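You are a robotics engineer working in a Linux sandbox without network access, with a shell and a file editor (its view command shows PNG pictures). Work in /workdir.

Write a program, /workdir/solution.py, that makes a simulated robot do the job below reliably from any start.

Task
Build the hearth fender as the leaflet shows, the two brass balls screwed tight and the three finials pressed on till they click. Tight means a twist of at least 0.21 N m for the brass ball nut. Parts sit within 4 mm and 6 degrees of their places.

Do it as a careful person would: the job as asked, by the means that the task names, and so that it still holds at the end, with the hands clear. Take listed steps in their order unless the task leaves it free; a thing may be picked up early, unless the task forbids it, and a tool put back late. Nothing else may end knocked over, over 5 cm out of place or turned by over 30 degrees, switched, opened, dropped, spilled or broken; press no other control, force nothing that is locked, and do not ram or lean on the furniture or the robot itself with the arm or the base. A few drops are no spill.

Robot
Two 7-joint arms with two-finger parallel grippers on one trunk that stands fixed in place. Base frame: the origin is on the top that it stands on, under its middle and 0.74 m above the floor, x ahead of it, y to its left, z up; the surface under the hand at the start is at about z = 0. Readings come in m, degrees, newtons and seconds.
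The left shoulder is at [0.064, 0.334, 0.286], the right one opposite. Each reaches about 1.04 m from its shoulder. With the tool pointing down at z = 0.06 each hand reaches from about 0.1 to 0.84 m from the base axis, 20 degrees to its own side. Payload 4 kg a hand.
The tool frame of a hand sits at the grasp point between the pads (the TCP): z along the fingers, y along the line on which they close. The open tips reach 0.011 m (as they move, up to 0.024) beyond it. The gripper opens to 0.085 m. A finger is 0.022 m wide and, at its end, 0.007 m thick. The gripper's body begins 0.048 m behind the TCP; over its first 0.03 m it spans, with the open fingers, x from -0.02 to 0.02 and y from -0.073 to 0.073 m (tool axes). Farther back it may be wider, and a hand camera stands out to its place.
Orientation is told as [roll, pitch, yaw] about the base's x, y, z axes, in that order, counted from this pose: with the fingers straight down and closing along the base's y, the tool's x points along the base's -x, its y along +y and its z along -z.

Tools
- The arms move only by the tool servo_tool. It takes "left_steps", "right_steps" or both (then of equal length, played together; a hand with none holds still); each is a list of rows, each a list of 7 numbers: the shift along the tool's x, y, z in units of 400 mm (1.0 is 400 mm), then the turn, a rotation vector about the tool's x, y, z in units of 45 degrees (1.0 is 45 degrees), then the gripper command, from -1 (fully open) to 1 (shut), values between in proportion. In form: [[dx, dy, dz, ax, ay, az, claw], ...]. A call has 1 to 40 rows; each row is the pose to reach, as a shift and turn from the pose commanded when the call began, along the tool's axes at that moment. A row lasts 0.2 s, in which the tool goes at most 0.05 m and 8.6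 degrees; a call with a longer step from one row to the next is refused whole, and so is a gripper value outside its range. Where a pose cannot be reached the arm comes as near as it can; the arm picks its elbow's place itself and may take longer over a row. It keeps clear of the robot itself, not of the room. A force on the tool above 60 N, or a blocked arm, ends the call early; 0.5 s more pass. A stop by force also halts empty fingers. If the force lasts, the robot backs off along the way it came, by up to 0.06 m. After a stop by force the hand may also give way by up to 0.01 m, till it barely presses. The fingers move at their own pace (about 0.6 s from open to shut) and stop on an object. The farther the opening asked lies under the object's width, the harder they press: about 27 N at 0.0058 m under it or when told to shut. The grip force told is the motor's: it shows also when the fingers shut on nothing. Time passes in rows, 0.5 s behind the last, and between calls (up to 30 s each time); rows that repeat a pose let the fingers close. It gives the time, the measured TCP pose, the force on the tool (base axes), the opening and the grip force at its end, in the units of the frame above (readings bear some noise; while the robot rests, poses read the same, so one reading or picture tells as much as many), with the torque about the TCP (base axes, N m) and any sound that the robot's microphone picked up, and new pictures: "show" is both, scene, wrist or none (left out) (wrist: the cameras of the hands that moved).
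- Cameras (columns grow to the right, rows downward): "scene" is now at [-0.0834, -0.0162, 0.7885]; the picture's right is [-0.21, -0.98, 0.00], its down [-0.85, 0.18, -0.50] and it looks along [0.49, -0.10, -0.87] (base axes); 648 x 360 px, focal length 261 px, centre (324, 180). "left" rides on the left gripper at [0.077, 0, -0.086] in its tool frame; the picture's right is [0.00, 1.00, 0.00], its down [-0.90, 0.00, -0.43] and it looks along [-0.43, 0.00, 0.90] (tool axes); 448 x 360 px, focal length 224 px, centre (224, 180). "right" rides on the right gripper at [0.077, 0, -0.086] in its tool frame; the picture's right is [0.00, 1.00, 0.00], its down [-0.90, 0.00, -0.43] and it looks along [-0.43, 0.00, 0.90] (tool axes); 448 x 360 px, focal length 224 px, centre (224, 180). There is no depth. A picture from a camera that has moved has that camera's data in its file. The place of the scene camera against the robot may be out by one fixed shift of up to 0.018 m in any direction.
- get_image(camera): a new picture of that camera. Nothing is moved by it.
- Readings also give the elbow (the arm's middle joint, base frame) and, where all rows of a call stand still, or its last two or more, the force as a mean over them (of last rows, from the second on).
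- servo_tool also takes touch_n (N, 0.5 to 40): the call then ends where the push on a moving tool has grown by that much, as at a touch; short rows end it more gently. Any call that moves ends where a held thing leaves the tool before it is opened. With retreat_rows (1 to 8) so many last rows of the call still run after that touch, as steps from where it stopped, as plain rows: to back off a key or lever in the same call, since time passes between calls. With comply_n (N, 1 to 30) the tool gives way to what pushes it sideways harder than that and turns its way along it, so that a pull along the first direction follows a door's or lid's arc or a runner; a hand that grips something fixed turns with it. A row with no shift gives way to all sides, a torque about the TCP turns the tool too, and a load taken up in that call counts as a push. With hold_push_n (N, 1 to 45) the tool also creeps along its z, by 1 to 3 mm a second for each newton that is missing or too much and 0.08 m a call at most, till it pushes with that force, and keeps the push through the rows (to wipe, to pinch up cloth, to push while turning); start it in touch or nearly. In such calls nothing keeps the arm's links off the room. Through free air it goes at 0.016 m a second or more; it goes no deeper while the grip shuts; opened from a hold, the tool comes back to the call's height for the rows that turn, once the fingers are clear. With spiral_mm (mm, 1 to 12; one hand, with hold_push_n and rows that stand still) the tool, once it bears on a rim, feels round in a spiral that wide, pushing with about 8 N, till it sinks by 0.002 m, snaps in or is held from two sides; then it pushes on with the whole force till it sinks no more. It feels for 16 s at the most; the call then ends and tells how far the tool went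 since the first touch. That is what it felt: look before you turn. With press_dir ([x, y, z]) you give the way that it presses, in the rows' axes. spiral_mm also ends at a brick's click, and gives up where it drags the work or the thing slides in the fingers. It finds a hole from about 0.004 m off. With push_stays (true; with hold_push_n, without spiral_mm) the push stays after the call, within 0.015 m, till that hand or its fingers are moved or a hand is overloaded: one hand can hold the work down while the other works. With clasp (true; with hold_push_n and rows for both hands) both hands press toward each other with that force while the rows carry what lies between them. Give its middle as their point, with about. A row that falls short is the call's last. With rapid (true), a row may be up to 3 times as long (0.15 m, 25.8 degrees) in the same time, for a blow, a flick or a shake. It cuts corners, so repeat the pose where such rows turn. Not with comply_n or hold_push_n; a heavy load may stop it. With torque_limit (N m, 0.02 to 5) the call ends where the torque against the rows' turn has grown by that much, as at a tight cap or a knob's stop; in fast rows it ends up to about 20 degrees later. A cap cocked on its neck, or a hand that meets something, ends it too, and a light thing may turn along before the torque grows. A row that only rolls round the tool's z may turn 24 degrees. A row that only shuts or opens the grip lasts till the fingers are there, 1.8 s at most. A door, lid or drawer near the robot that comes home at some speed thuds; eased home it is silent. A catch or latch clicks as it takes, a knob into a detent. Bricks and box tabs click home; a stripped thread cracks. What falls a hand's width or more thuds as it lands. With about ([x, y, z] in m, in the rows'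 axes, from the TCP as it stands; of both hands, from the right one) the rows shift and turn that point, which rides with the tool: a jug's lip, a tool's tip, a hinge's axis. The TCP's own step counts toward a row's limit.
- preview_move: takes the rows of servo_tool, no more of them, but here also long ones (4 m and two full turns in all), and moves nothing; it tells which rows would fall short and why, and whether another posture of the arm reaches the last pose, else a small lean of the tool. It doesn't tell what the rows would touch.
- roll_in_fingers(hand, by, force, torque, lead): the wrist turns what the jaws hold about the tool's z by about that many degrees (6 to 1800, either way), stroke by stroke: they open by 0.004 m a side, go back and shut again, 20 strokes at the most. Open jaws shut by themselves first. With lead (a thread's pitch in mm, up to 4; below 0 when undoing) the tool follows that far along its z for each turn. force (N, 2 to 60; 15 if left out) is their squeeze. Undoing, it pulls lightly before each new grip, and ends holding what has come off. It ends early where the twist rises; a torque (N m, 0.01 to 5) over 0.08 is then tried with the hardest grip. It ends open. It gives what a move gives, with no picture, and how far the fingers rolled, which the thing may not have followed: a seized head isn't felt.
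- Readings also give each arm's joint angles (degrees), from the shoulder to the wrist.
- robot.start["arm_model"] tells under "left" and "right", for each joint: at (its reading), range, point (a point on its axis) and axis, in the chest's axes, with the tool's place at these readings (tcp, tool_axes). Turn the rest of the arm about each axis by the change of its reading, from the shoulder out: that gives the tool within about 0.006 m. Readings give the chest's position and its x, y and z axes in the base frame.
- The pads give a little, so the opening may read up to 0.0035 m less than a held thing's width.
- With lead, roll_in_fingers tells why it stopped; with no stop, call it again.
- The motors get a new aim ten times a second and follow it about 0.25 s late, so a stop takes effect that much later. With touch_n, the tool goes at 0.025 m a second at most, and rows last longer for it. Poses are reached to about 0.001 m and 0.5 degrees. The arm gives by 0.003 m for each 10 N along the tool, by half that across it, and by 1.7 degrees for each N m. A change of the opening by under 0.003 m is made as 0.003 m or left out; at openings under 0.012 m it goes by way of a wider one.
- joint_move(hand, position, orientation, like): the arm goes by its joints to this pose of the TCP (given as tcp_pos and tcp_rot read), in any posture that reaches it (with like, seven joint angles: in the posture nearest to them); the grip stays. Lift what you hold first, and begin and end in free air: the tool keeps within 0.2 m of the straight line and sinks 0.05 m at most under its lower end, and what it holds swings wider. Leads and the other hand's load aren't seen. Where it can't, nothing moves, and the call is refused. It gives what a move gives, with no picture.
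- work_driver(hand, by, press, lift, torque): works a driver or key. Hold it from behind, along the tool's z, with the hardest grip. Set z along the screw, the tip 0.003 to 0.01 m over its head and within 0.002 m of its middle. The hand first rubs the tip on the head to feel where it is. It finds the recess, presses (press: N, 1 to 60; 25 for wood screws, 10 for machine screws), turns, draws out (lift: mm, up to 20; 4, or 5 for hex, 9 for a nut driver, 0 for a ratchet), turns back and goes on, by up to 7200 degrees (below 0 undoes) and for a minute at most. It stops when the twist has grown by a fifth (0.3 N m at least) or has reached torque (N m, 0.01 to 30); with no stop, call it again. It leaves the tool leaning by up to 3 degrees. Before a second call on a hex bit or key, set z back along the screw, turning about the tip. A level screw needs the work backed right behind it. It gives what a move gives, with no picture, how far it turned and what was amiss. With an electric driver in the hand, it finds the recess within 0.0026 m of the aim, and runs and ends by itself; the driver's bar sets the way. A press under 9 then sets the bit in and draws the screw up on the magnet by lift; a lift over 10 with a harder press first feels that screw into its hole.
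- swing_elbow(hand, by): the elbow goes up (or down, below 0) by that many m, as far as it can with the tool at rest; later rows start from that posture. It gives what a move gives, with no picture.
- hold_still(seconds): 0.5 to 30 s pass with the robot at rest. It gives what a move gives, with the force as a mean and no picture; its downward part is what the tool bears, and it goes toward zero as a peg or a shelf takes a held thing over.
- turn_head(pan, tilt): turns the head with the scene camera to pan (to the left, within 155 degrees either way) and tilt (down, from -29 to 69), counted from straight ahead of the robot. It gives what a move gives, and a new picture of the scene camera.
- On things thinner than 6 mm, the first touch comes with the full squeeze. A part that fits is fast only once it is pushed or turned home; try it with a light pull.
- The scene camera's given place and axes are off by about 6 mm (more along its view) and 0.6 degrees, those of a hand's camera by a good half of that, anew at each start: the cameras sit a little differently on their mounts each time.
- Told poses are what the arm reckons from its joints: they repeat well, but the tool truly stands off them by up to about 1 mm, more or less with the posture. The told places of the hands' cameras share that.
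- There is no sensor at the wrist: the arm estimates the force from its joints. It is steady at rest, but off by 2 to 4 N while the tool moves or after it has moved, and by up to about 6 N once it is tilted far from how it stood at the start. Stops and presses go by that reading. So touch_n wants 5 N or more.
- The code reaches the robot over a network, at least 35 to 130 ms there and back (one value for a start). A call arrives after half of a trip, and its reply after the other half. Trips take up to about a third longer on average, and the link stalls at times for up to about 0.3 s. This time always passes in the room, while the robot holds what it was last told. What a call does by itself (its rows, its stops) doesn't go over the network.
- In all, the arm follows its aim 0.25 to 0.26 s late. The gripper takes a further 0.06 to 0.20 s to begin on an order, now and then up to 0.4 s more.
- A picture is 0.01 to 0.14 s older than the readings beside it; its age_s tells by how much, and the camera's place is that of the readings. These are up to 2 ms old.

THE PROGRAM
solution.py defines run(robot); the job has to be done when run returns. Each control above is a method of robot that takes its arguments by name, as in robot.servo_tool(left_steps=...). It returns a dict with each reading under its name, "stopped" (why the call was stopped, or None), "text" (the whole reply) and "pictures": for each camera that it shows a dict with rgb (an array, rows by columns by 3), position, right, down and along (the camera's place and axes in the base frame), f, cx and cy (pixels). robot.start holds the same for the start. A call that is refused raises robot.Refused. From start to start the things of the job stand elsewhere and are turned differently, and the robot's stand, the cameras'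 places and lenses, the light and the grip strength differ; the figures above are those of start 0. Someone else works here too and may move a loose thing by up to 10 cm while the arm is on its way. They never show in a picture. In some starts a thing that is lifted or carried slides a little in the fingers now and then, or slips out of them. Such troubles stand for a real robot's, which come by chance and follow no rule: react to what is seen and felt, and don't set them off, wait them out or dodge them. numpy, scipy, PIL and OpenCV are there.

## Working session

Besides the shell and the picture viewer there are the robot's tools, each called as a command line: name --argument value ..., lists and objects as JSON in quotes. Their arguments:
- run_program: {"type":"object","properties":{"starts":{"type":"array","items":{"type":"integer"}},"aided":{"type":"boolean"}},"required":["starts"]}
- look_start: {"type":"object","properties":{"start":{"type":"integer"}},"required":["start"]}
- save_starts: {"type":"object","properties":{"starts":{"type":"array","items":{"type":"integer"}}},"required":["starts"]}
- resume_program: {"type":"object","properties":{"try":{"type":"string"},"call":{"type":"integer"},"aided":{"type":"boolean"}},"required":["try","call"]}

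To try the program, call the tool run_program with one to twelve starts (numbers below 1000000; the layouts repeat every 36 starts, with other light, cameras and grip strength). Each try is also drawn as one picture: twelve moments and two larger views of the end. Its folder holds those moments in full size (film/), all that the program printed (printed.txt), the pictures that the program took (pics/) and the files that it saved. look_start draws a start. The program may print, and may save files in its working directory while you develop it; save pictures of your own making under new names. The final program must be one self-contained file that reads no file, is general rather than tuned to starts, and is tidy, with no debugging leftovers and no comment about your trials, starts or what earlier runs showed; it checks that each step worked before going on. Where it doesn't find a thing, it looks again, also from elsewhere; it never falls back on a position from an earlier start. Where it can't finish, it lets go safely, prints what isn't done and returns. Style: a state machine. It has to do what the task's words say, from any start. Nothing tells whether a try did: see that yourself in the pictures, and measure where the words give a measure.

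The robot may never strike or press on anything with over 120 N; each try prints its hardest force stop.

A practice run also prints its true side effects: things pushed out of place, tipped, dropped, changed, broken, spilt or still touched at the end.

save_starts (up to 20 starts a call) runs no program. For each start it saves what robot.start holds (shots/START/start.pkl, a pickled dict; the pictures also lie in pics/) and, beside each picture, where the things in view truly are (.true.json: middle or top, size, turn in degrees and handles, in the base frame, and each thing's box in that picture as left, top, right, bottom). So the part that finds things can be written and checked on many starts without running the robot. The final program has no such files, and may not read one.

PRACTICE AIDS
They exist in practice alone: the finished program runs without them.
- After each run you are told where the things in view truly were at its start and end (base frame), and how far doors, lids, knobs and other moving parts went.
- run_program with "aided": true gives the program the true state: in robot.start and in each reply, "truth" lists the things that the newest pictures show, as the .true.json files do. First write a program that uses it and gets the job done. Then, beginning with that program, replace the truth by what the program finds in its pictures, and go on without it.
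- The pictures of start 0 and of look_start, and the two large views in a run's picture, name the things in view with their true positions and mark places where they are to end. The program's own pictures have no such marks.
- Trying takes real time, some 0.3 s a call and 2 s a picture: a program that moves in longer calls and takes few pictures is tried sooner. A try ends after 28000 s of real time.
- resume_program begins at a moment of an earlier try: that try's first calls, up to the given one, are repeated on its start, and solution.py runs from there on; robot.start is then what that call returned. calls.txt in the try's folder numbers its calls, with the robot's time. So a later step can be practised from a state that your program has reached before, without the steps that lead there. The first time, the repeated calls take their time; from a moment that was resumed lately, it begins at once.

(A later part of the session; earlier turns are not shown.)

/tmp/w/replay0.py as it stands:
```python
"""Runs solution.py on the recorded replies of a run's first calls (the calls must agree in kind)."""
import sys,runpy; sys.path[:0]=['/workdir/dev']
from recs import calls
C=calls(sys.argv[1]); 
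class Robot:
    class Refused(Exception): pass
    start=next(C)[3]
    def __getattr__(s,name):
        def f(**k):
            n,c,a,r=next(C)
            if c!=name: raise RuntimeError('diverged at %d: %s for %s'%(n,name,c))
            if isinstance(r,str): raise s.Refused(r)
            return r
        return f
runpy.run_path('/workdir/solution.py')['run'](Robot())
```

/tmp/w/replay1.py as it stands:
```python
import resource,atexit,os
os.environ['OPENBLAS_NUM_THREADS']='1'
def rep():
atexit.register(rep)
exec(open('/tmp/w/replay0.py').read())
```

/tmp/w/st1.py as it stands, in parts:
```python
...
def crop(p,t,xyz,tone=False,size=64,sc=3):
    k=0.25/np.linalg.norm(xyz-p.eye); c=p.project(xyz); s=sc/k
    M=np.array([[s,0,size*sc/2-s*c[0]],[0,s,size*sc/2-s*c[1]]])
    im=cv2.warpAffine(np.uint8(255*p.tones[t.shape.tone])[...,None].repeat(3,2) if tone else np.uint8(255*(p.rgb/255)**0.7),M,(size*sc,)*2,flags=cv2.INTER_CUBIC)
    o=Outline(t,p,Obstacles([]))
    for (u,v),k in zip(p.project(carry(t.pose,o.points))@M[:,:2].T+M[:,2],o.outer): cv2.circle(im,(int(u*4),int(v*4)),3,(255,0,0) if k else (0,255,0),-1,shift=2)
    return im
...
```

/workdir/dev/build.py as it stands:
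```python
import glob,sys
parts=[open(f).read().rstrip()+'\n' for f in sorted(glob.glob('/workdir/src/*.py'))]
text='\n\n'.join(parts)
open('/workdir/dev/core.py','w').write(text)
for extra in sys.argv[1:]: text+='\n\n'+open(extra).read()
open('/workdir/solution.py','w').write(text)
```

```bash
cd /workdir && sed -n 358,640p src/h_job.py
```

```text
        if move.tries > 1 or not came_free:
            self.failed.append((arm, self.put.poses[1]))
            raise Setback(f"the {move.part.shape.name} does not go in")
        return self.bring

    def roll(self, degrees):
        """Turn the nut in the fingers. Gives the robot's account of it, and how far they rolled."""
        torque, lead = (TWIST, PITCH_MM) if degrees > 0 else (1.5 * TWIST, -PITCH_MM)
        reply = self.link.call("roll_in_fingers", hand=self.move.arm.side, by=degrees, force=30, torque=torque,
                               lead=lead)
        if "hold nothing" in reply["text"] or "shut on nothing" in reply["text"]:
            raise Setback("the nut has left the fingers")
        return reply["text"], reply.get("fingers rolled", 0)

    def screw(self):
        """Turn the nut till it is tight; it is on its seat if it has made its turns, or the hand has come down."""
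        start, turned = self.height(), 0
        for _ in range(8):
            before = self.height()
            told, rolled = self.roll(1080)
            turned += rolled
            if "torque asked" in told:
                is_seated = turned > THREAD - 180 or self.height() < max(3 * MM, start - 5.5 * MM)
                return self.release if is_seated else self.unscrew
            if self.height() < start - 13 * MM or (turned > THREAD + 360 and self.height() > before - MM):
                break
        return self.unscrew

    def unscrew(self):
        """Take off a nut that has seized on its way, or has not taken the thread."""
        for _ in range(5):
            if "come off" in self.roll(-1080)[0]:
                break
        self.move.arm.set_fingers(0)
        self.move.tries += 1
        return self.withdraw

    def clicks(self):
        """Press down, harder and harder. Tells whether a click was heard."""
        for force in (18, 26, 34, 42):
            self.move.arm.press(force, 6)
            if "snap" in self.link.sounds or "click" in self.link.sounds:
                return True
        return False

    def click(self):
        """Press the finial on till it clicks; one that is on already holds a light pull."""
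        arm = self.move.arm
        if self.clicks():
            return self.release
        arm.ease()
        down = arm.tool
        if not arm.glide(shift(z=0.012) @ down, 0.001, touch_n=8):
            return self.release
        if angle(down[:3, 2], -EZ) > 30:
            return self.withdraw        # in a leaning hand it may have swivelled off its pin
        arm.glide(down, 0.002, touch_n=8)
        self.let_go()
        return self.thumb

    def thumb(self):
        """Press on a finial that slides in the grip with the shut finger tips."""
        arm, slot = self.move.arm, self.move.slot
        on_tip = pose(arm.tool[:3, :3], slot.part.middle + FINIAL.middle) @ shift(z=-tip_reach(0))
        arm.set_fingers(0)
        arm.glide(shift(z=0.02) @ on_tip, rest=1)
        is_on = not arm.glide(shift(z=-6 * MM) @ on_tip, 0.003, touch_n=8) and self.clicks()
        arm.ease()
        arm.glide(shift(z=0.04) @ on_tip)
        if not is_on:
            slot.part = None
            raise Setback("the bud finial does not click")
        return self.count

    def set_down(self):
        if not self.look_at_load():
            return self.bring
        if self.move.entry:
            return self.insert
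        self.move.arm.glide(self.over(-0.5 * MM), 0.004, rest=1, touch_n=7)
        self.check_grip()
        return self.release

    def tip_over(self):
        """Stand a bar that goes into no hole on the bench, and lay it down; it swivels between the pads."""
        arm, (upright, lying, _) = self.move.arm, self.put.poses
        arm.glide(shift(z=-0.08) @ upright, 0.004, touch_n=7)
        for share in (0.6, 0.9):
            arm.rub(6, np.linspace(0, share, 30)[:, None] * (lying - arm.tool)[:3, 3])
        arm.glide(off_the_bench(shift(z=-0.02) @ lying, self.move.hold.width), 0.004, touch_n=22)
        self.check_grip()
        return self.release

    def let_go(self):
        """Leave the part at its goal, and take the hand back."""
        scene, move, arm = self.scene, self.move, self.move.arm
        move.part.pose = move.goal @ self.twin
        arm.ease()
        arm.set_fingers(max(self.put.opening, arm.gap))
        arm.load = None
        if move.slot:
            scene.mount(move.slot, move.part)
        else:
            scene.things.append(move.part)
        back = inverse(self.put.poses[1]) @ self.put.poses[2]
        if not arm.glide(shift(z=8 * MM) @ arm.tool @ back, 0.01, rest=1, touch_n=15):
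            raise Setback("the hand does not come clear")

    def release(self):
        self.let_go()
        return self.count if self.move.slot and self.move.slot.shape in RESTS_AT else self.verify

    def verify(self):
        """See that the part has stayed where it was let go."""
        scene, move = self.scene, self.move
        part, pictures = move.part, [self.sight.picture(move.arm)]
        pictures += self.sight.views([move.arm], part.middle, 1, taken=pictures)
        if not move.slot:
            if examine(part, pictures, scene.things) < SURE:
                self.suspect(part.middle)
            return self.look_again
        if not (scene.sits(move.slot, pictures) or self.sight.check_slot(move.slot)):
            raise Setback(f"the {part.shape.name} does not sit in its place")
        return self.count

    def count(self):
        print(f"Step {self.move.slot.step}: a {self.move.part.shape.name} is in place")
        self.failed, self.doubted, self.surveys, self.detours = [], [], 0, 0
        if "thud" in self.link.sounds:
            self.suspect(self.scene.base.middle)
        return self.look_again

    # ---- when things go wrong

    def recover(self):
        """Get the hand clear, and have it set aside what it still holds."""
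        for arm in self.sight.out:
            place = arm.tool[:3, 3]
            self.suspect(place)
            if arm.load and self.move.is_held and self.rise() and self.move.is_held:
                return self.put_aside
            arm.load = None
            arm.ease()
            arm.set_fingers(arm.gap + 0.01)
            if place[2] < 0.3:
                arm.glide(arm.tool @ shift(z=-0.06), touch_n=15)
        return self.look_again

    def look_again(self):
        """Bring the scene up to date where something has gone wrong."""
        while self.suspects:
            self.studied.clear()
            self.sight.look_around(self.suspects.pop())
        return self.choose

    def finish(self):
        """Lay down what a hand still holds, take the arms away, and tell what is left undone."""
        for arm in self.arms:
            try:
                if arm.load:
                    arm.glide(shift(z=-arm.tool[2, 3]) @ arm.tool, 0.005, touch_n=8)
                    arm.set_fingers(arm.gap + 0.012)
                    arm.load = None
                    arm.glide(arm.tool @ shift(z=-APPROACH), touch_n=15)
                self.sight.park(arm)
            except (Setback, self.link.refused) as setback:
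                print(f"Setback: {setback}")
        undone = [slot for slot in (self.scene.slots if self.scene else fender_slots()) if slot.part is None]
        print("Not done: " + ", ".join(f"{slot.shape.name} (step {slot.step})" for slot in undone) if undone
              else "The fender is built.")


def run(robot):
    Job(robot).run()
```

```bash
cd /workdir && python3 dev/build.py && awk 'length>120' solution.py | wc -l && wc -l solution.py && diff runs/031_start275/solution.py solution.py; cd /tmp/w/t && timeout 200 python3 /tmp/w/replay1.py 027_start246 | tail -8; cd /workdir && rm -rf runs/*/pics; df -h . | tail -1; nproc; free -m
```

```text
0
2866 solution.py
2350a2351
> THREAD = 360 * RESTS_AT[NUT] / (PITCH_MM * MM)  # degrees by which a nut turns down to its seat
2698c2699
<         """Turn the nut in the fingers. Gives the robot's account of it."""
---
>         """Turn the nut in the fingers. Gives the robot's account of it, and how far they rolled."""
2700,2702c2701,2703
<         told = self.link.call("roll_in_fingers", hand=self.move.arm.side, by=degrees, force=30, torque=torque,
<                               lead=lead)["text"]
<         if "hold nothing" in told or "shut on nothing" in told:
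---
>         reply = self.link.call("roll_in_fingers", hand=self.move.arm.side, by=degrees, force=30, torque=torque,
>                                lead=lead)
>         if "hold nothing" in reply["text"] or "shut on nothing" in reply["text"]:
2704c2705
<         return told
---
>         return reply["text"], reply.get("fingers rolled", 0)
2707,2709c2708,2710
<         """Turn the nut down till it is tight on the rail."""
<         start = self.height()
<         for calls in range(8):
---
>         """Turn the nut till it is tight; it is on its seat if it has made its turns, or the hand has come down."""
>         start, turned = self.height(), 0
>         for _ in range(8):
2711,2713c2712,2717
<             if "torque asked" in self.roll(1080):
<                 return self.release if self.height() < max(3 * MM, start - 5.5 * MM) else self.unscrew
<             if self.height() < start - 13 * MM or (calls > 1 and self.height() > before - MM):
---
>             told, rolled = self.roll(1080)
>             turned += rolled
>             if "torque asked" in told:
>                 is_seated = turned > THREAD - 180 or self.height() < max(3 * MM, start - 5.5 * MM)
>                 return self.release if is_seated else self.unscrew
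>             if self.height() < start - 13 * MM or (turned > THREAD + 360 and self.height() > before - MM):
2720c2724
<             if "come off" in self.roll(-1080):
---
>             if "come off" in self.roll(-1080)[0]:
Step 7: a brass ball nut is in place
Setback: the fingers did not shut on the brass ball nut
Step 7: a brass ball nut is in place
Step 8: a bud finial is in place
Step 8: a bud finial is in place
Step 8: a bud finial is in place
The fender is built.
['VmHWM:\t  404424 kB', 'RssAnon:\t  219468 kB', 'RssFile:\t   51748 kB']
/dev/vda        252G   10G   72G  13% /
2
               total        used        free      shared  buff/cache   available
Mem:            3984         334        3082          13         810        3650
Swap:              0           0           0
```

run_program --starts '[297,301,303,307,308,309]' --aided false

```text
start 297: the program ran to its end; ended at 3642 s after 1861 calls; force stops 0; side effects: none; picture: runs/032_start297/film.png
truly, at the start (base frame, m): fender base middle [0.36, 0.165, 0.023], turned -90.0 degrees; collared post middle [0.46, 0.517, 0.106], turned -103.0 degrees; twisted bar middle [0.471, 0.564, 0.106], turned -103.0 degrees; knuckled bar middle [0.502, 0.193, 0.019], turned 17.0 degrees; twisted bar middle [0.438, 0.424, 0.106], turned -103.0 degrees; collared post middle [0.449, 0.47, 0.106], turned -103.0 degrees; channel rail middle [0.126, 0.105, 0.006], turned -71.0 degrees; brass rail middle [0.476, 0.145, 0.004], turned -97.0 degrees; forged ring middle [0.343, -0.061, 0.023], turned -140.0 degrees; forged ring middle [0.24, 0.093, 0.023], turned -48.0 degrees; forged ring middle [0.357, -0.172, 0.023], turned 107.0 degrees; forged ring middle [0.168, -0.156,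 0.023], turned 55.0 degrees; brass ball nut middle [0.545, -0.115, 0.018], turned -130.0 degrees; bud finial middle [0.229, -0.324, 0.012], turned -159.0 degrees; bud finial middle [0.403, -0.078, 0.012], turned -118.0 degrees; bud finial middle [0.147, -0.077, 0.012], turned 110.0 degrees
truly, at the end (base frame, m): fender base middle [0.36, 0.165, 0.023], turned -90.0 degrees; collared post middle [0.36, 0.285, 0.114], turned -93.0 degrees; twisted bar middle [0.36, 0.105, 0.114], turned -90.0 degrees; knuckled bar middle [0.36, 0.165, 0.114], turned 0.0 degrees; twisted bar middle [0.36, 0.225, 0.114], turned -1.0 degrees; collared post middle [0.36, 0.045, 0.114], turned -93.0 degrees; channel rail middle [0.36, 0.165, 0.14], turned -90.0 degrees; brass rail middle [0.36, 0.165, 0.194], turned -90.0 degrees; forged ring middle [0.36, 0.135, 0.166], turned -90.0 degrees; forged ring middle [0.361, 0.255, 0.166], turned 90.0 degrees; forged ring middle [0.361, 0.075, 0.165], turned 89.0 degrees; forged ring middle [0.361, 0.195, 0.166], turned 91.0 degrees; brass ball nut middle [0.36, 0.285, 0.215], turned 175.0 degrees; bud finial middle [0.36, 0.166, 0.219], turned -120.0 degrees; bud finial middle [0.361, 0.104, 0.219], turned -172.0 degrees; bud finial middle [0.36, 0.225, 0.219], turned -148.0 degrees
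Step 2: a collared post is in place
Step 2: a collared post is in place
Step 3: a knuckled bar is in place
Setback: the twisted bar does not go in
Step 3: a twisted bar is in place
Setback: the twisted bar does not go in
Setback: the twisted bar does not go in
Setback: the twisted bar does not go in
Setback: the twisted bar does not go in
Setback: the twisted bar does not go in
Setback: the twisted bar does not go in
Setback: the twisted bar does not go in
Setback: the twisted bar does not go in
Step 3: a twisted bar is in place
Step 4: a channel rail is in place
Step 5: a forged ring is in place
Step 5: a forged ring is in place
Step 5: a forged ring is in place
Step 5: a forged ring is in place
Step 6: a brass rail is in place
Step 7: a brass ball nut is in place
Step 7: a brass ball nut is in place
Step 8: a bud finial is in place
Step 8: a bud finial is in place
Setback: the bud finial has slipped out
Step 8: a bud finial is in place
The fender is built.

start 301: the program ran to its end; ended at 1930 s after 777 calls; force stops 0; side effects: none; picture: runs/032_start301/film.png
truly, at the start (base frame, m): fender base middle [0.519, -0.006, 0.023], turned -179.0 degrees; collared post middle [0.876, -0.011, 0.106], turned 178.0 degrees; knuckled bar middle [0.63, -0.15, 0.015], turned 113.0 degrees; twisted bar middle [0.78, -0.007, 0.106], turned 178.0 degrees; collared post middle [0.828, -0.009, 0.106], turned 178.0 degrees; channel rail middle [0.617, 0.222, 0.006], turned 38.0 degrees; brass rail middle [0.542, -0.131, 0.004], turned 179.0 degrees; forged ring middle [0.14, -0.017, 0.023], turned 85.0 degrees; forged ring middle [0.314, -0.032, 0.023], turned -32.0 degrees; forged ring middle [0.07, 0.046, 0.023], turned 108.0 degrees;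 forged ring middle [0.165, -0.104, 0.023], turned 128.0 degrees; brass ball nut middle [0.037, 0.106, 0.018], turned 152.0 degrees; bud finial middle [0.309, -0.083, 0.012], turned -6.0 degrees; bud finial middle [0.253, -0.124, 0.012], turned 77.0 degrees; bud finial middle [0.19, 0.222, 0.012], turned -2.0 degrees; brass ball nut middle [0.216, 0.156, 0.018], turned 89.0 degrees
truly, at the end (base frame, m): fender base middle [0.519, -0.006, 0.023], turned -179.0 degrees; collared post middle [0.398, -0.009, 0.114], turned 178.0 degrees; twisted bar middle [0.459, -0.007, 0.114], turned 91.0 degrees; knuckled bar middle [0.519, -0.006, 0.114], turned 91.0 degrees; twisted bar middle [0.579, -0.006, 0.114], turned -179.0 degrees; collared post middle [0.639, -0.004, 0.114], turned 179.0 degrees; channel rail middle [0.518, -0.006, 0.14], turned 1.0 degrees; brass rail middle [0.518, -0.006, 0.194], turned -179.0 degrees; forged ring middle [0.608, -0.005, 0.165], turned 1.0 degrees; forged ring middle [0.488, -0.009, 0.165], turned 1.0 degrees; forged ring middle [0.549, -0.007, 0.166], turned -179.0 degrees; brass ball nut middle [0.398, -0.008, 0.215], turned 6.0 degrees; bud finial middle [0.519, -0.006, 0.219], turned 75.0 degrees; bud finial middle [0.579, -0.006, 0.219], turned 92.0 degrees; bud finial middle [0.459, -0.006, 0.219], turned -122.0 degrees; brass ball nut middle [0.639, -0.004, 0.215], turned -57.0 degrees
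Step 2: a collared post is in place
Step 2: a collared post is in place
Step 3: a twisted bar is in place
Step 3: a twisted bar is in place
Setback: the knuckled bar is not where it was
Step 3: a knuckled bar is in place
Step 4: a channel rail is in place
Step 5: a forged ring is in place
Step 5: a forged ring is in place
Step 5: a forged ring is in place
Step 5: a forged ring is in place
Step 6: a brass rail is in place
Step 7: a brass ball nut is in place
Step 7: a brass ball nut is in place
Step 8: a bud finial is in place
Step 8: a bud finial is in place
Step 8: a bud finial is in place
The fender is built.

start 303: the program ran to its end; ended at 1526 s after 612 calls; force stops 0; side effects: none; picture: runs/032_start303/film.png
truly, at the start (base frame, m): fender base middle [0.357, 0.056, 0.023], turned -95.0 degrees; collared post middle [0.339, 0.413, 0.106], turned -93.0 degrees; twisted bar middle [0.342, 0.461, 0.106], turned -93.0 degrees; knuckled bar middle [0.477, 0.337, 0.013], turned 5.0 degrees; twisted bar middle [0.333, 0.317, 0.106], turned -93.0 degrees; collared post middle [0.336, 0.365, 0.106], turned -93.0 degrees; channel rail middle [0.182, 0.22, 0.006], turned 109.0 degrees; brass rail middle [0.483, 0.08, 0.004], turned -93.0 degrees; forged ring middle [0.459, -0.369, 0.023], turned -108.0 degrees; forged ring middle [0.477, -0.121, 0.023], turned 13.0 degrees; forged ring middle [0.345, -0.345, 0.023], turned 36.0 degrees; forged ring middle [0.177, -0.239, 0.023], turned -10.0 degrees; brass ball nut middle [0.564, -0.247, 0.018], turned -13.0 degrees; bud finial middle [0.374, -0.412, 0.012], turned -166.0 degrees; bud finial middle [0.145, 0.0, 0.012], turned -81.0 degrees; bud finial middle [0.135, -0.078, 0.012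], turned 113.0 degrees
truly, at the end (base frame, m): fender base middle [0.357, 0.056, 0.023], turned -95.0 degrees; collared post middle [0.367, 0.176, 0.114], turned -97.0 degrees; twisted bar middle [0.362, 0.116, 0.114], turned 175.0 degrees; knuckled bar middle [0.356, 0.056, 0.114], turned 85.0 degrees; twisted bar middle [0.352, -0.003, 0.114], turned 175.0 degrees; collared post middle [0.347, -0.064, 0.114], turned -98.0 degrees; channel rail middle [0.357, 0.056, 0.14], turned 85.0 degrees; brass rail middle [0.357, 0.056, 0.194], turned -95.0 degrees; forged ring middle [0.354, 0.027, 0.165], turned -95.0 degrees; forged ring middle [0.365, 0.146, 0.166], turned 84.0 degrees; forged ring middle [0.36, 0.085, 0.166], turned 85.0 degrees; forged ring middle [0.349, -0.033, 0.166], turned -95.0 degrees; brass ball nut middle [0.367, 0.176, 0.215], turned 109.0 degrees; bud finial middle [0.356, 0.056, 0.219], turned -83.0 degrees; bud finial middle [0.353, -0.003, 0.219], turned 162.0 degrees; bud finial middle [0.362, 0.117, 0.219], turned 86.0 degrees
Step 2: a collared post is in place
Step 2: a collared post is in place
Step 3: a knuckled bar is in place
Step 3: a twisted bar is in place
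Step 3: a twisted bar is in place
Step 4: a channel rail is in place
Step 5: a forged ring is in place
Step 5: a forged ring is in place
Step 5: a forged ring is in place
Step 5: a forged ring is in place
Step 6: a brass rail is in place
Step 7: a brass ball nut is in place
Step 7: a brass ball nut is in place
Step 8: a bud finial is in place
Step 8: a bud finial is in place
Step 8: a bud finial is in place
The fender is built.

start 307: the program ran to its end; ended at 1661 s after 640 calls; force stops 0; side effects: none; picture: runs/032_start307/film.png
truly, at the start (base frame, m): fender base middle [0.531, -0.03, 0.023], turned 180.0 degrees; collared post middle [0.873, -0.112, 0.106], turned 158.0 degrees; twisted bar middle [0.917, -0.13, 0.106], turned 158.0 degrees; knuckled bar middle [0.76, 0.244, 0.013], turned 165.0 degrees; twisted bar middle [0.784, -0.076, 0.106], turned 158.0 degrees; collared post middle [0.828, -0.094, 0.106], turned 158.0 degrees; channel rail middle [0.57, 0.093, 0.006], turned -172.0 degrees; brass rail middle [0.51, -0.145, 0.004], turned -179.0 degrees; forged ring middle [0.174, -0.187, 0.023], turned 3.0 degrees; forged ring middle [0.339, -0.065, 0.023], turned 66.0 degrees; forged ring middle [0.209, -0.126, 0.023], turned -81.0 degrees; forged ring middle [0.089, 0.011, 0.023], turned -122.0 degrees; brass ball nut middle [0.277, -0.061, 0.018], turned 34.0 degrees; bud finial middle [0.596, 0.216, 0.012], turned 85.0 degrees; bud finial middle [0.39, 0.118, 0.012], turned 104.0 degrees; bud finial middle [0.276, -0.13, 0.012], turned 179.0 degrees
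truly, at the end (base frame, m): fender base middle [0.531, -0.03, 0.023], turned 180.0 degrees; collared post middle [0.651, -0.031, 0.114], turned 177.0 degrees; twisted bar middle [0.591, -0.031, 0.114], turned -90.0 degrees; knuckled bar middle [0.53, -0.03, 0.114], turned -1.0 degrees; collared post middle [0.411, -0.03, 0.114], turned 177.0 degrees; channel rail middle [0.53, -0.03, 0.14], turned 180.0 degrees; brass rail middle [0.531, -0.03, 0.194], turned 179.0 degrees; forged ring middle [0.5, -0.03, 0.166], turned 0.0 degrees; forged ring middle [0.56, -0.03, 0.166], turned -180.0 degrees; forged ring middle [0.621, -0.031, 0.166], turned 178.0 degrees; brass ball nut middle [0.651, -0.031, 0.215], turned -112.0 degrees; bud finial middle [0.47, -0.03, 0.219], turned 89.0 degrees; bud finial middle [0.591, -0.032, 0.219], turned 87.0 degrees; bud finial middle [0.53, -0.029, 0.219], turned 179.0 degrees; brass ball nut middle [0.411, -0.03, 0.215], turned 36.0 degrees
Step 2: a collared post is in place
Step 2: a collared post is in place
Step 3: a knuckled bar is in place
Step 3: a twisted bar is in place
Step 3: a twisted bar is in place
Step 4: a channel rail is in place
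Step 5: a forged ring is in place
Step 5: a forged ring is in place
Step 5: a forged ring is in place
Step 5: a forged ring is in place
Step 6: a brass rail is in place
Step 7: a brass ball nut is in place
Step 7: a brass ball nut is in place
Step 8: a bud finial is in place
Step 8: a bud finial is in place
Step 8: a bud finial is in place
The fender is built.

start 308: the program ran to its end; ended at 1812 s after 732 calls; force stops 0; side effects: none; picture: runs/032_start308/film.png
truly, at the start (base frame, m): fender base middle [0.37, -0.281, 0.023], turned -90.0 degrees; collared post middle [0.302, 0.057, 0.106], turned -92.0 degrees; twisted bar middle [0.304, 0.105, 0.106], turned -92.0 degrees; knuckled bar middle [0.507, 0.029, 0.013], turned -42.0 degrees; twisted bar middle [0.298, -0.039, 0.106], turned -92.0 degrees; collared post middle [0.3, 0.009, 0.106], turned -92.0 degrees; channel rail middle [0.184, -0.092, 0.006], turned 90.0 degrees; brass rail middle [0.491, -0.313, 0.004], turned -94.0 degrees; forged ring middle [0.187, -0.509, 0.023], turned -20.0 degrees; forged ring middle [0.234, -0.375, 0.023], turned 134.0 degrees; forged ring middle [0.447, -0.613, 0.023], turned -8.0 degrees; forged ring middle [0.402, -0.746, 0.023], turned -3.0 degrees; brass ball nut middle [0.35, -0.629, 0.018], turned 1.0 degrees; bud finial middle [0.256, -0.277, 0.012], turned -155.0 degrees; bud finial middle [0.353, -0.532, 0.012], turned -96.0 degrees; bud finial middle [0.131, -0.56, 0.012], turned -171.0 degrees
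truly, at the end (base frame, m): fender base middle [0.37, -0.281, 0.023], turned -90.0 degrees; collared post middle [0.37, -0.161, 0.114], turned -93.0 degrees; twisted bar middle [0.37, -0.341, 0.114], turned -180.0 degrees; knuckled bar middle [0.37, -0.281, 0.114], turned -180.0 degrees; twisted bar middle [0.37, -0.221, 0.114], turned 180.0 degrees; collared post middle [0.371, -0.401, 0.114], turned 88.0 degrees; channel rail middle [0.37, -0.281, 0.14], turned 90.0 degrees; brass rail middle [0.37, -0.281, 0.194], turned -90.0 degrees; forged ring middle [0.369, -0.192, 0.166], turned 90.0 degrees; forged ring middle [0.368, -0.37, 0.165], turned 90.0 degrees; forged ring middle [0.369, -0.251, 0.165], turned 90.0 degrees; forged ring middle [0.367, -0.311, 0.165], turned 90.0 degrees; brass ball nut middle [0.369, -0.161, 0.215], turned 125.0 degrees; bud finial middle [0.37, -0.221, 0.219], turned 164.0 degrees; bud finial middle [0.37, -0.34, 0.219], turned -110.0 degrees; bud finial middle [0.369, -0.281, 0.219], turned 120.0 degrees
Step 2: a collared post is in place
Step 2: a collared post is in place
Step 3: a twisted bar is in place
Step 3: a knuckled bar is in place
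Step 3: a twisted bar is in place
Step 4: a channel rail is in place
Step 5: a forged ring is in place
Step 5: a forged ring is in place
Step 5: a forged ring is in place
Step 5: a forged ring is in place
Step 6: a brass rail is in place
Step 7: a brass ball nut is in place
Step 7: a brass ball nut is in place
Step 8: a bud finial is in place
Step 8: a bud finial is in place
Setback: the bud finial has slipped out
Step 8: a bud finial is in place
The fender is built.

start 309: the program ran to its end; ended at 1843 s after 743 calls; force stops 0; side effects: none; picture: runs/032_start309/film.png
truly, at the start (base frame, m): fender base middle [0.329, 0.062, 0.023], turned -84.0 degrees; collared post middle [0.307, 0.416, 0.106], turned -63.0 degrees; twisted bar middle [0.285, 0.459, 0.106], turned -63.0 degrees; knuckled bar middle [0.501, 0.225, 0.019], turned 175.0 degrees; twisted bar middle [0.35, 0.33, 0.106], turned -63.0 degrees; collared post middle [0.328, 0.373, 0.106], turned -63.0 degrees; channel rail middle [0.124, 0.069, 0.006], turned -84.0 degrees; brass rail middle [0.479, 0.084, 0.004], turned -99.0 degrees; forged ring middle [0.134, -0.098, 0.023], turned 176.0 degrees; forged ring middle [0.173, -0.157, 0.023], turned 16.0 degrees; forged ring middle [0.496, -0.262, 0.023], turned 149.0 degrees; forged ring middle [0.199, 0.034, 0.023], turned 125.0 degrees; brass ball nut middle [0.35, -0.387, 0.018], turned 119.0 degrees; bud finial middle [0.401, -0.147, 0.012], turned -24.0 degrees; bud finial middle [0.49, -0.134, 0.012], turned 127.0 degrees; bud finial middle [0.283, -0.415, 0.012], turned -49.0 degrees
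truly, at the end (base frame, m): fender base middle [0.329, 0.062, 0.023], turned -84.0 degrees; collared post middle [0.317, 0.182, 0.114], turned -87.0 degrees; twisted bar middle [0.323, 0.122, 0.114], turned -84.0 degrees; knuckled bar middle [0.329, 0.062, 0.114], turned 96.0 degrees; twisted bar middle [0.335, 0.002, 0.114], turned -175.0 degrees; collared post middle [0.341, -0.057, 0.114], turned -87.0 degrees; channel rail middle [0.329, 0.062, 0.14], turned -84.0 degrees; brass rail middle [0.328, 0.063, 0.194], turned -84.0 degrees; forged ring middle [0.332, 0.033, 0.166], turned -84.0 degrees; forged ring middle [0.319, 0.152, 0.166], turned 95.0 degrees; forged ring middle [0.327, 0.092, 0.166], turned -84.0 degrees; forged ring middle [0.337, -0.027, 0.166], turned 95.0 degrees; brass ball nut middle [0.317, 0.182, 0.215], turned 80.0 degrees; bud finial middle [0.329, 0.062, 0.219], turned 168.0 degrees; bud finial middle [0.323, 0.122, 0.219], turned 88.0 degrees; bud finial middle [0.335, 0.002, 0.219], turned -157.0 degrees
Step 2: a collared post is in place
Step 2: a collared post is in place
Step 3: a knuckled bar is in place
Step 3: a twisted bar is in place
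Step 3: a twisted bar is in place
Step 4: a channel rail is in place
Step 5: a forged ring is in place
Step 5: a forged ring is in place
Step 5: a forged ring is in place
Step 5: a forged ring is in place
Step 6: a brass rail is in place
Step 7: a brass ball nut is in place
Step 7: a brass ball nut is in place
Setback: the bud finial is not where it was
Step 8: a bud finial is in place
Step 8: a bud finial is in place
Step 8: a bud finial is in place
The fender is built.
```

```bash
cd /workdir && python3 - <<'E'
from PIL import Image, ImageDraw
import glob,os
ss=(297,301,303,307,308,309)
W=Image.new("RGB",(640*3,480*2))
for r,s in enumerate(ss):
    f=glob.glob(f"runs/032_start{s}/film/11_*.png")[0]
    im=Image.open(f).convert("RGB"); w,h=im.size
    im=im.crop((w//2-160,0,w//2+160,240)).resize((640,480),Image.LANCZOS)
    ImageDraw.Draw(im).text((4,4),f"{s}",fill=(255,255,0))
    W.paste(im,(640*(r%3),480*(r//3)))
W.save("/tmp/w/m/last.png")
E
ls runs/032_start297/pics/*.png | xargs -n1 basename | sort -n | tr '\n' ' '
```

```text
000_left.png 000_right.png 000_scene.png 005_scene.png 006_scene.png 008_left.png 011_left.png 014_left.png 016_left.png 019_left.png 021_left.png 024_left.png 026_left.png 032_right.png 034_right.png 036_right.png 039_right.png 041_right.png 044_right.png 048_left.png 051_left.png 053_left.png 056_left.png 059_left.png 061_left.png 065_right.png 068_right.png 070_right.png 073_right.png 076_right.png 078_right.png 080_right.png 083_right.png 085_right.png 086_scene.png 093_left.png 107_left.png 109_left.png 113_left.png 120_left.png 124_left.png 130_left.png 141_left.png 143_left.png 147_left.png 154_left.png 158_left.png 164_left.png 185_left.png 193_left.png 199_left.png 205_left.png 215_left.png 217_left.png 220_left.png 228_left.png 231_left.png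 237_left.png 250_left.png 252_left.png 262_left.png 264_left.png 277_left.png 282_left.png 285_left.png 287_left.png 289_left.png 296_left.png 308_left.png 310_left.png 314_left.png 321_left.png 325_left.png 331_left.png 343_left.png 384_left.png 429_left.png 434_left.png 438_left.png 440_left.png 442_left.png 444_left.png 447_left.png 451_left.png 456_left.png 467_left.png 509_left.png 553_left.png 559_left.png 563_left.png 565_left.png 567_left.png 569_left.png 572_left.png 575_left.png 580_left.png 592_left.png 633_left.png 678_left.png 683_left.png 687_left.png 689_left.png 691_left.png 693_left.png 696_left.png 699_left.png 703_left.png 705_left.png 707_left.png 709_left.png 711_left.png 713_left.png 716_left.png 718_left.png 720_left.png 722_left.png 725_right.png 727_right.png 729_right.png 732_left.png 735_left.png 737_left.png 740_left.png 742_left.png 744_left.png 745_scene.png 751_left.png 766_left.png 807_left.png 854_left.png 859_left.png 864_left.png 866_left.png 868_left.png 870_left.png 873_left.png 876_left.png 881_left.png 891_left.png 932_left.png 977_left.png 982_left.png 986_left.png 988_left.png 990_left.png 992_left.png 995_left.png 998_left.png 1003_left.png 1016_left.png 1057_left.png 1102_left.png 1107_left.png 1111_left.png 1113_left.png 1115_left.png 1117_left.png 1120_left.png 1123_left.png 1125_left.png 1127_left.png 1129_left.png 1131_left.png 1133_left.png 1135_left.png 1137_left.png 1140_left.png 1142_left.png 1144_left.png 1146_left.png 1149_right.png 1151_right.png 1154_right.png 1158_left.png 1160_left.png 1162_left.png 1165_left.png 1166_scene.png 1173_left.png 1188_left.png 1228_left.png 1276_left.png 1281_left.png 1285_left.png 1287_left.png 1289_left.png 1291_left.png 1294_left.png 1297_left.png 1302_left.png 1315_left.png 1355_left.png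 1398_left.png 1403_left.png 1407_left.png 1409_left.png 1412_left.png 1414_left.png 1417_left.png 1420_left.png 1425_left.png 1436_left.png 1444_left.png 1448_left.png 1454_left.png 1466_left.png 1468_left.png 1471_left.png 1478_left.png 1483_left.png 1490_right.png 1502_right.png 1504_right.png 1511_right.png 1515_right.png 1522_left.png 1533_left.png 1535_left.png 1542_left.png 1545_left.png 1551_left.png 1563_left.png 1565_left.png 1572_left.png 1575_left.png 1581_right.png 1592_right.png 1594_right.png 1607_right.png 1610_right.png 1618_left.png 1630_left.png 1632_left.png 1640_left.png 1643_left.png 1649_left.png 1660_left.png 1662_left.png 1673_left.png 1676_left.png 1679_left.png 1681_left.png 1683_left.png 1685_left.png 1687_left.png 1689_left.png 1696_right.png 1707_right.png 1709_right.png 1727_left.png 1739_left.png 1741_left.png 1755_left.png 1758_left.png 1763_right.png 1765_right.png 1768_right.png 1771_right.png 1774_right.png 1777_right.png 1780_right.png 1786_right.png 1797_right.png 1799_right.png 1814_left.png 1825_left.png 1827_left.png 1842_left.png 1852_left.png 1854_left.png 1856_left.png 1858_left.png 1861_left.png 1863_left.png 1869_left.png 1878_left.png 1883_left.png 1887_left.png 1890_left.png 1893_left.png 1896_left.png 1902_right.png 1915_right.png 1917_right.png 
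```

View /tmp/w/m/last.png

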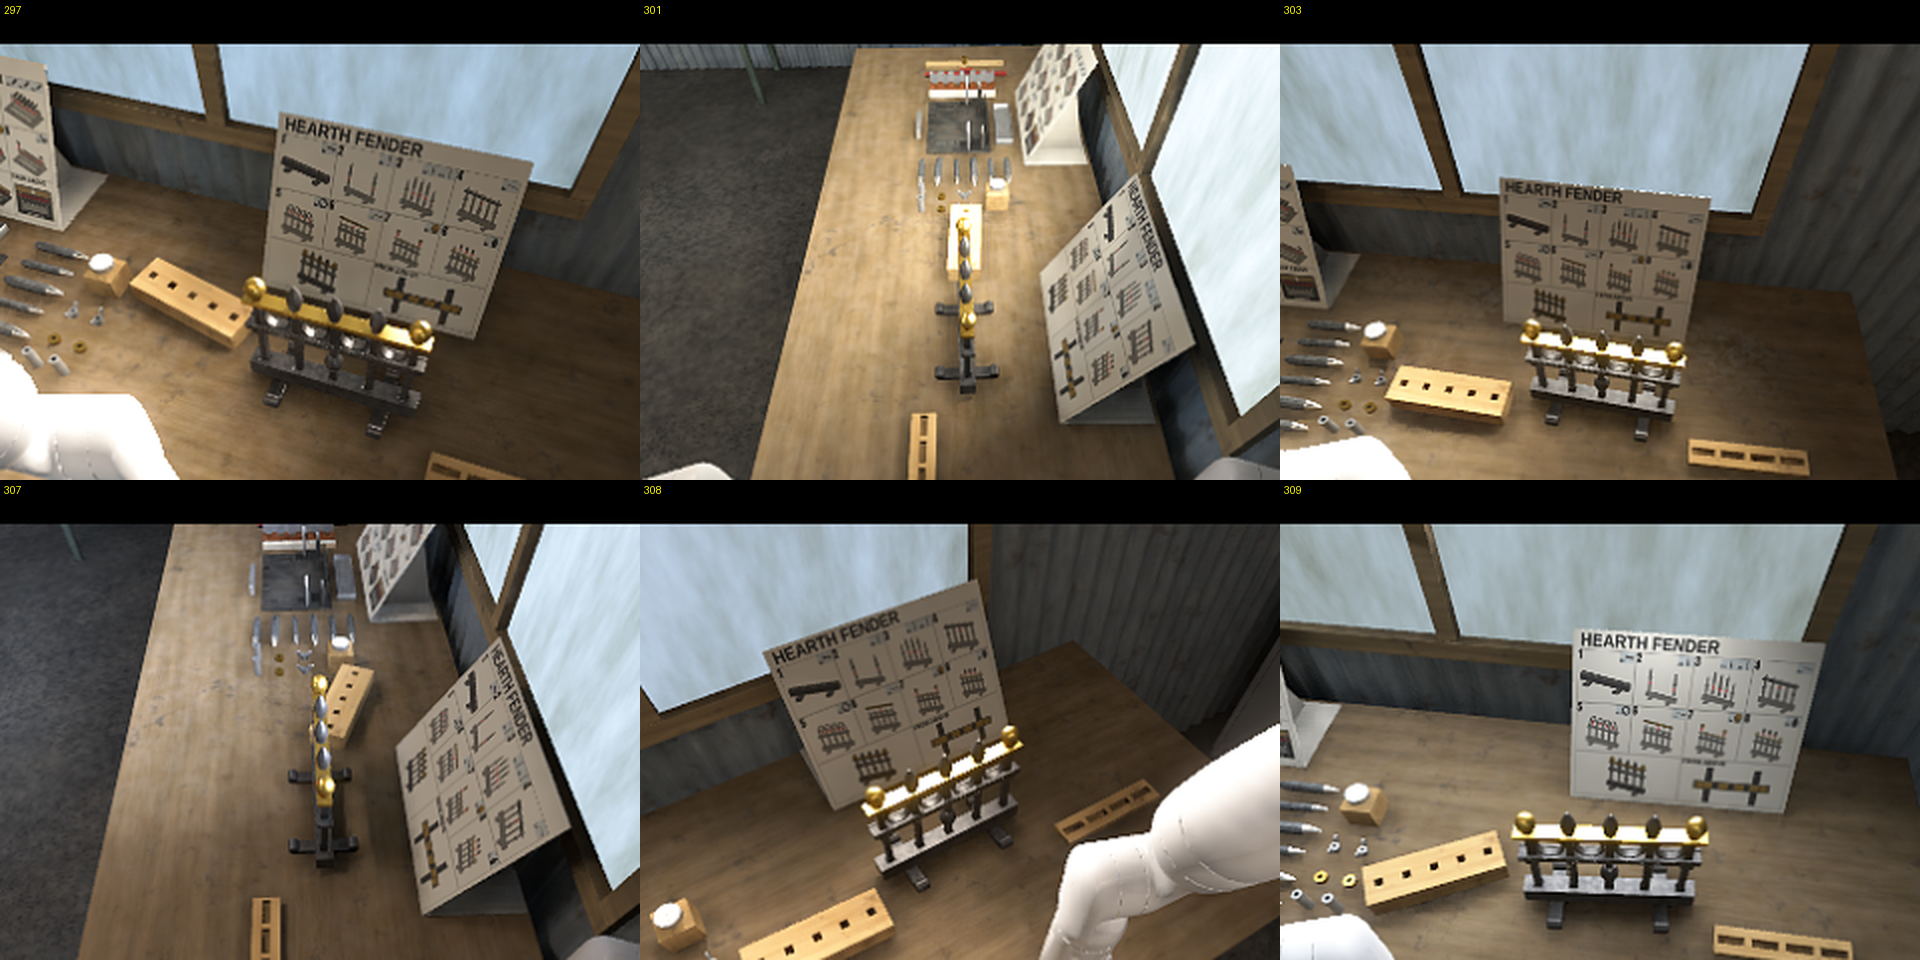

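View /workdir/runs/032_start297/film.png

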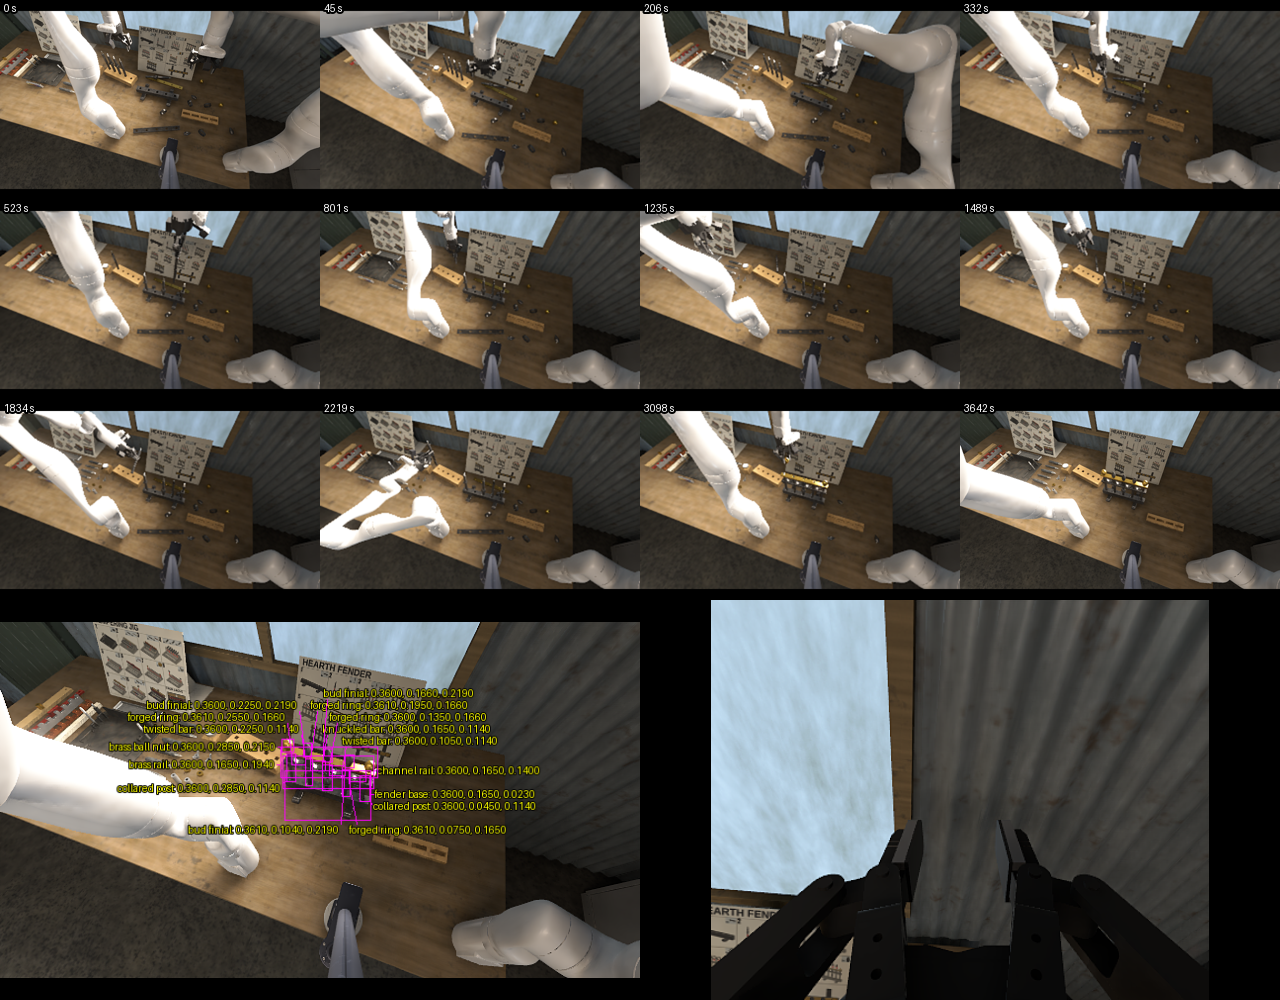

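```bash
cd /workdir && python3 - <<'E'
from PIL import Image, ImageDraw
import glob,os
s=297
def sheet(ns,name,cols=4):
    W=Image.new("RGB",(448*cols,360*((len(ns)+cols-1)//cols)))
    for i,n in enumerate(ns):
        f=glob.glob(f"runs/032_start{s}/pics/{n:03d}_*.png")[0]
        im=Image.open(f).convert("RGB").resize((448,360)); ImageDraw.Draw(im).text((4,4),os.path.basename(f),fill=(255,255,0))
        W.paste(im,(448*(i%cols),360*(i//cols)))
    W.save(f"/tmp/w/m/{name}.png")
sheet([237,250,252,262,264,277,296,308,331,343,384,429,434,456,467,509],"t1")
sheet([1302,1315,1355,1398,1403,1407,1425,1436,1444,1448,1454,1466,1468,1471,1478,1483],"t2")
E
sed -n 320,440p runs/032_start297/calls.txt | tr '\n' ';' | sed 's/ s servo_tool//g'
```

```text
320 719.7;321 721.0;322 721.8;323 722.9;324 723.7;325 724.9;326 726.0;327 726.8;328 727.9;329 728.7;330 730.2;331 731.6;332 732.3;333 733.5;334 734.2;335 735.5;336 736.7;337 737.4;338 738.5;339 739.3;340 740.6;341 743.0;342 743.8 s joint_move;343 744.8;344 744.8 s preview_move;345 744.9 s get_image;346 746.0;347 746.8;348 749.3;349 750.1;350 751.3;351 752.5;352 753.2;353 754.4;354 755.1;355 756.4;356 757.6;357 758.3;358 759.5;359 760.2;360 761.5;361 762.9;362 763.6;363 764.8;364 765.5;365 766.8;366 768.2;367 768.9;368 770.1;369 770.8;370 772.1;371 773.5;372 774.4;373 775.5;374 776.3;375 777.6;376 779.0;377 779.7;378 780.9;379 781.6;380 783.1;381 785.6;382 791.2 s joint_move;383 796.7 s joint_move;384 798.5 s joint_move;385 801.4 s joint_move;386 802.3;387 802.4 s preview_move;388 802.4 s get_image;389 803.4;390 807.0;391 808.1;392 812.0;393 812.0 s get_image;394 813.8;395 816.6 s joint_move;396 820.3 s joint_move;397 820.4 s get_image;398 824.4 s joint_move;399 824.4 s get_image;400 829.9 s joint_move;401 830.0 s get_image;402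 835.4 s joint_move;403 835.4 s get_image;404 840.2 s joint_move;405 842.8 s joint_move;406 842.9 s get_image;407 846.5 s joint_move;408 848.5 s joint_move;409 848.5 s get_image;410 851.3;411 860.4 s joint_move;412 861.3;413 861.4 s preview_move;414 861.4 s get_image;415 862.4;416 865.0;417 867.0;418 870.0;419 872.3 s joint_move;420 876.0 s joint_move;421 879.3 s joint_move;422 881.7 s joint_move;423 882.6;424 882.7 s preview_move;425 882.7 s get_image;426 883.7;427 884.6;428 887.2;429 887.9;430 889.3;431 890.7;432 891.4;433 892.6;434 893.3;435 894.6;436 895.7;437 896.6;438 897.8;439 898.5;440 900.0;
```

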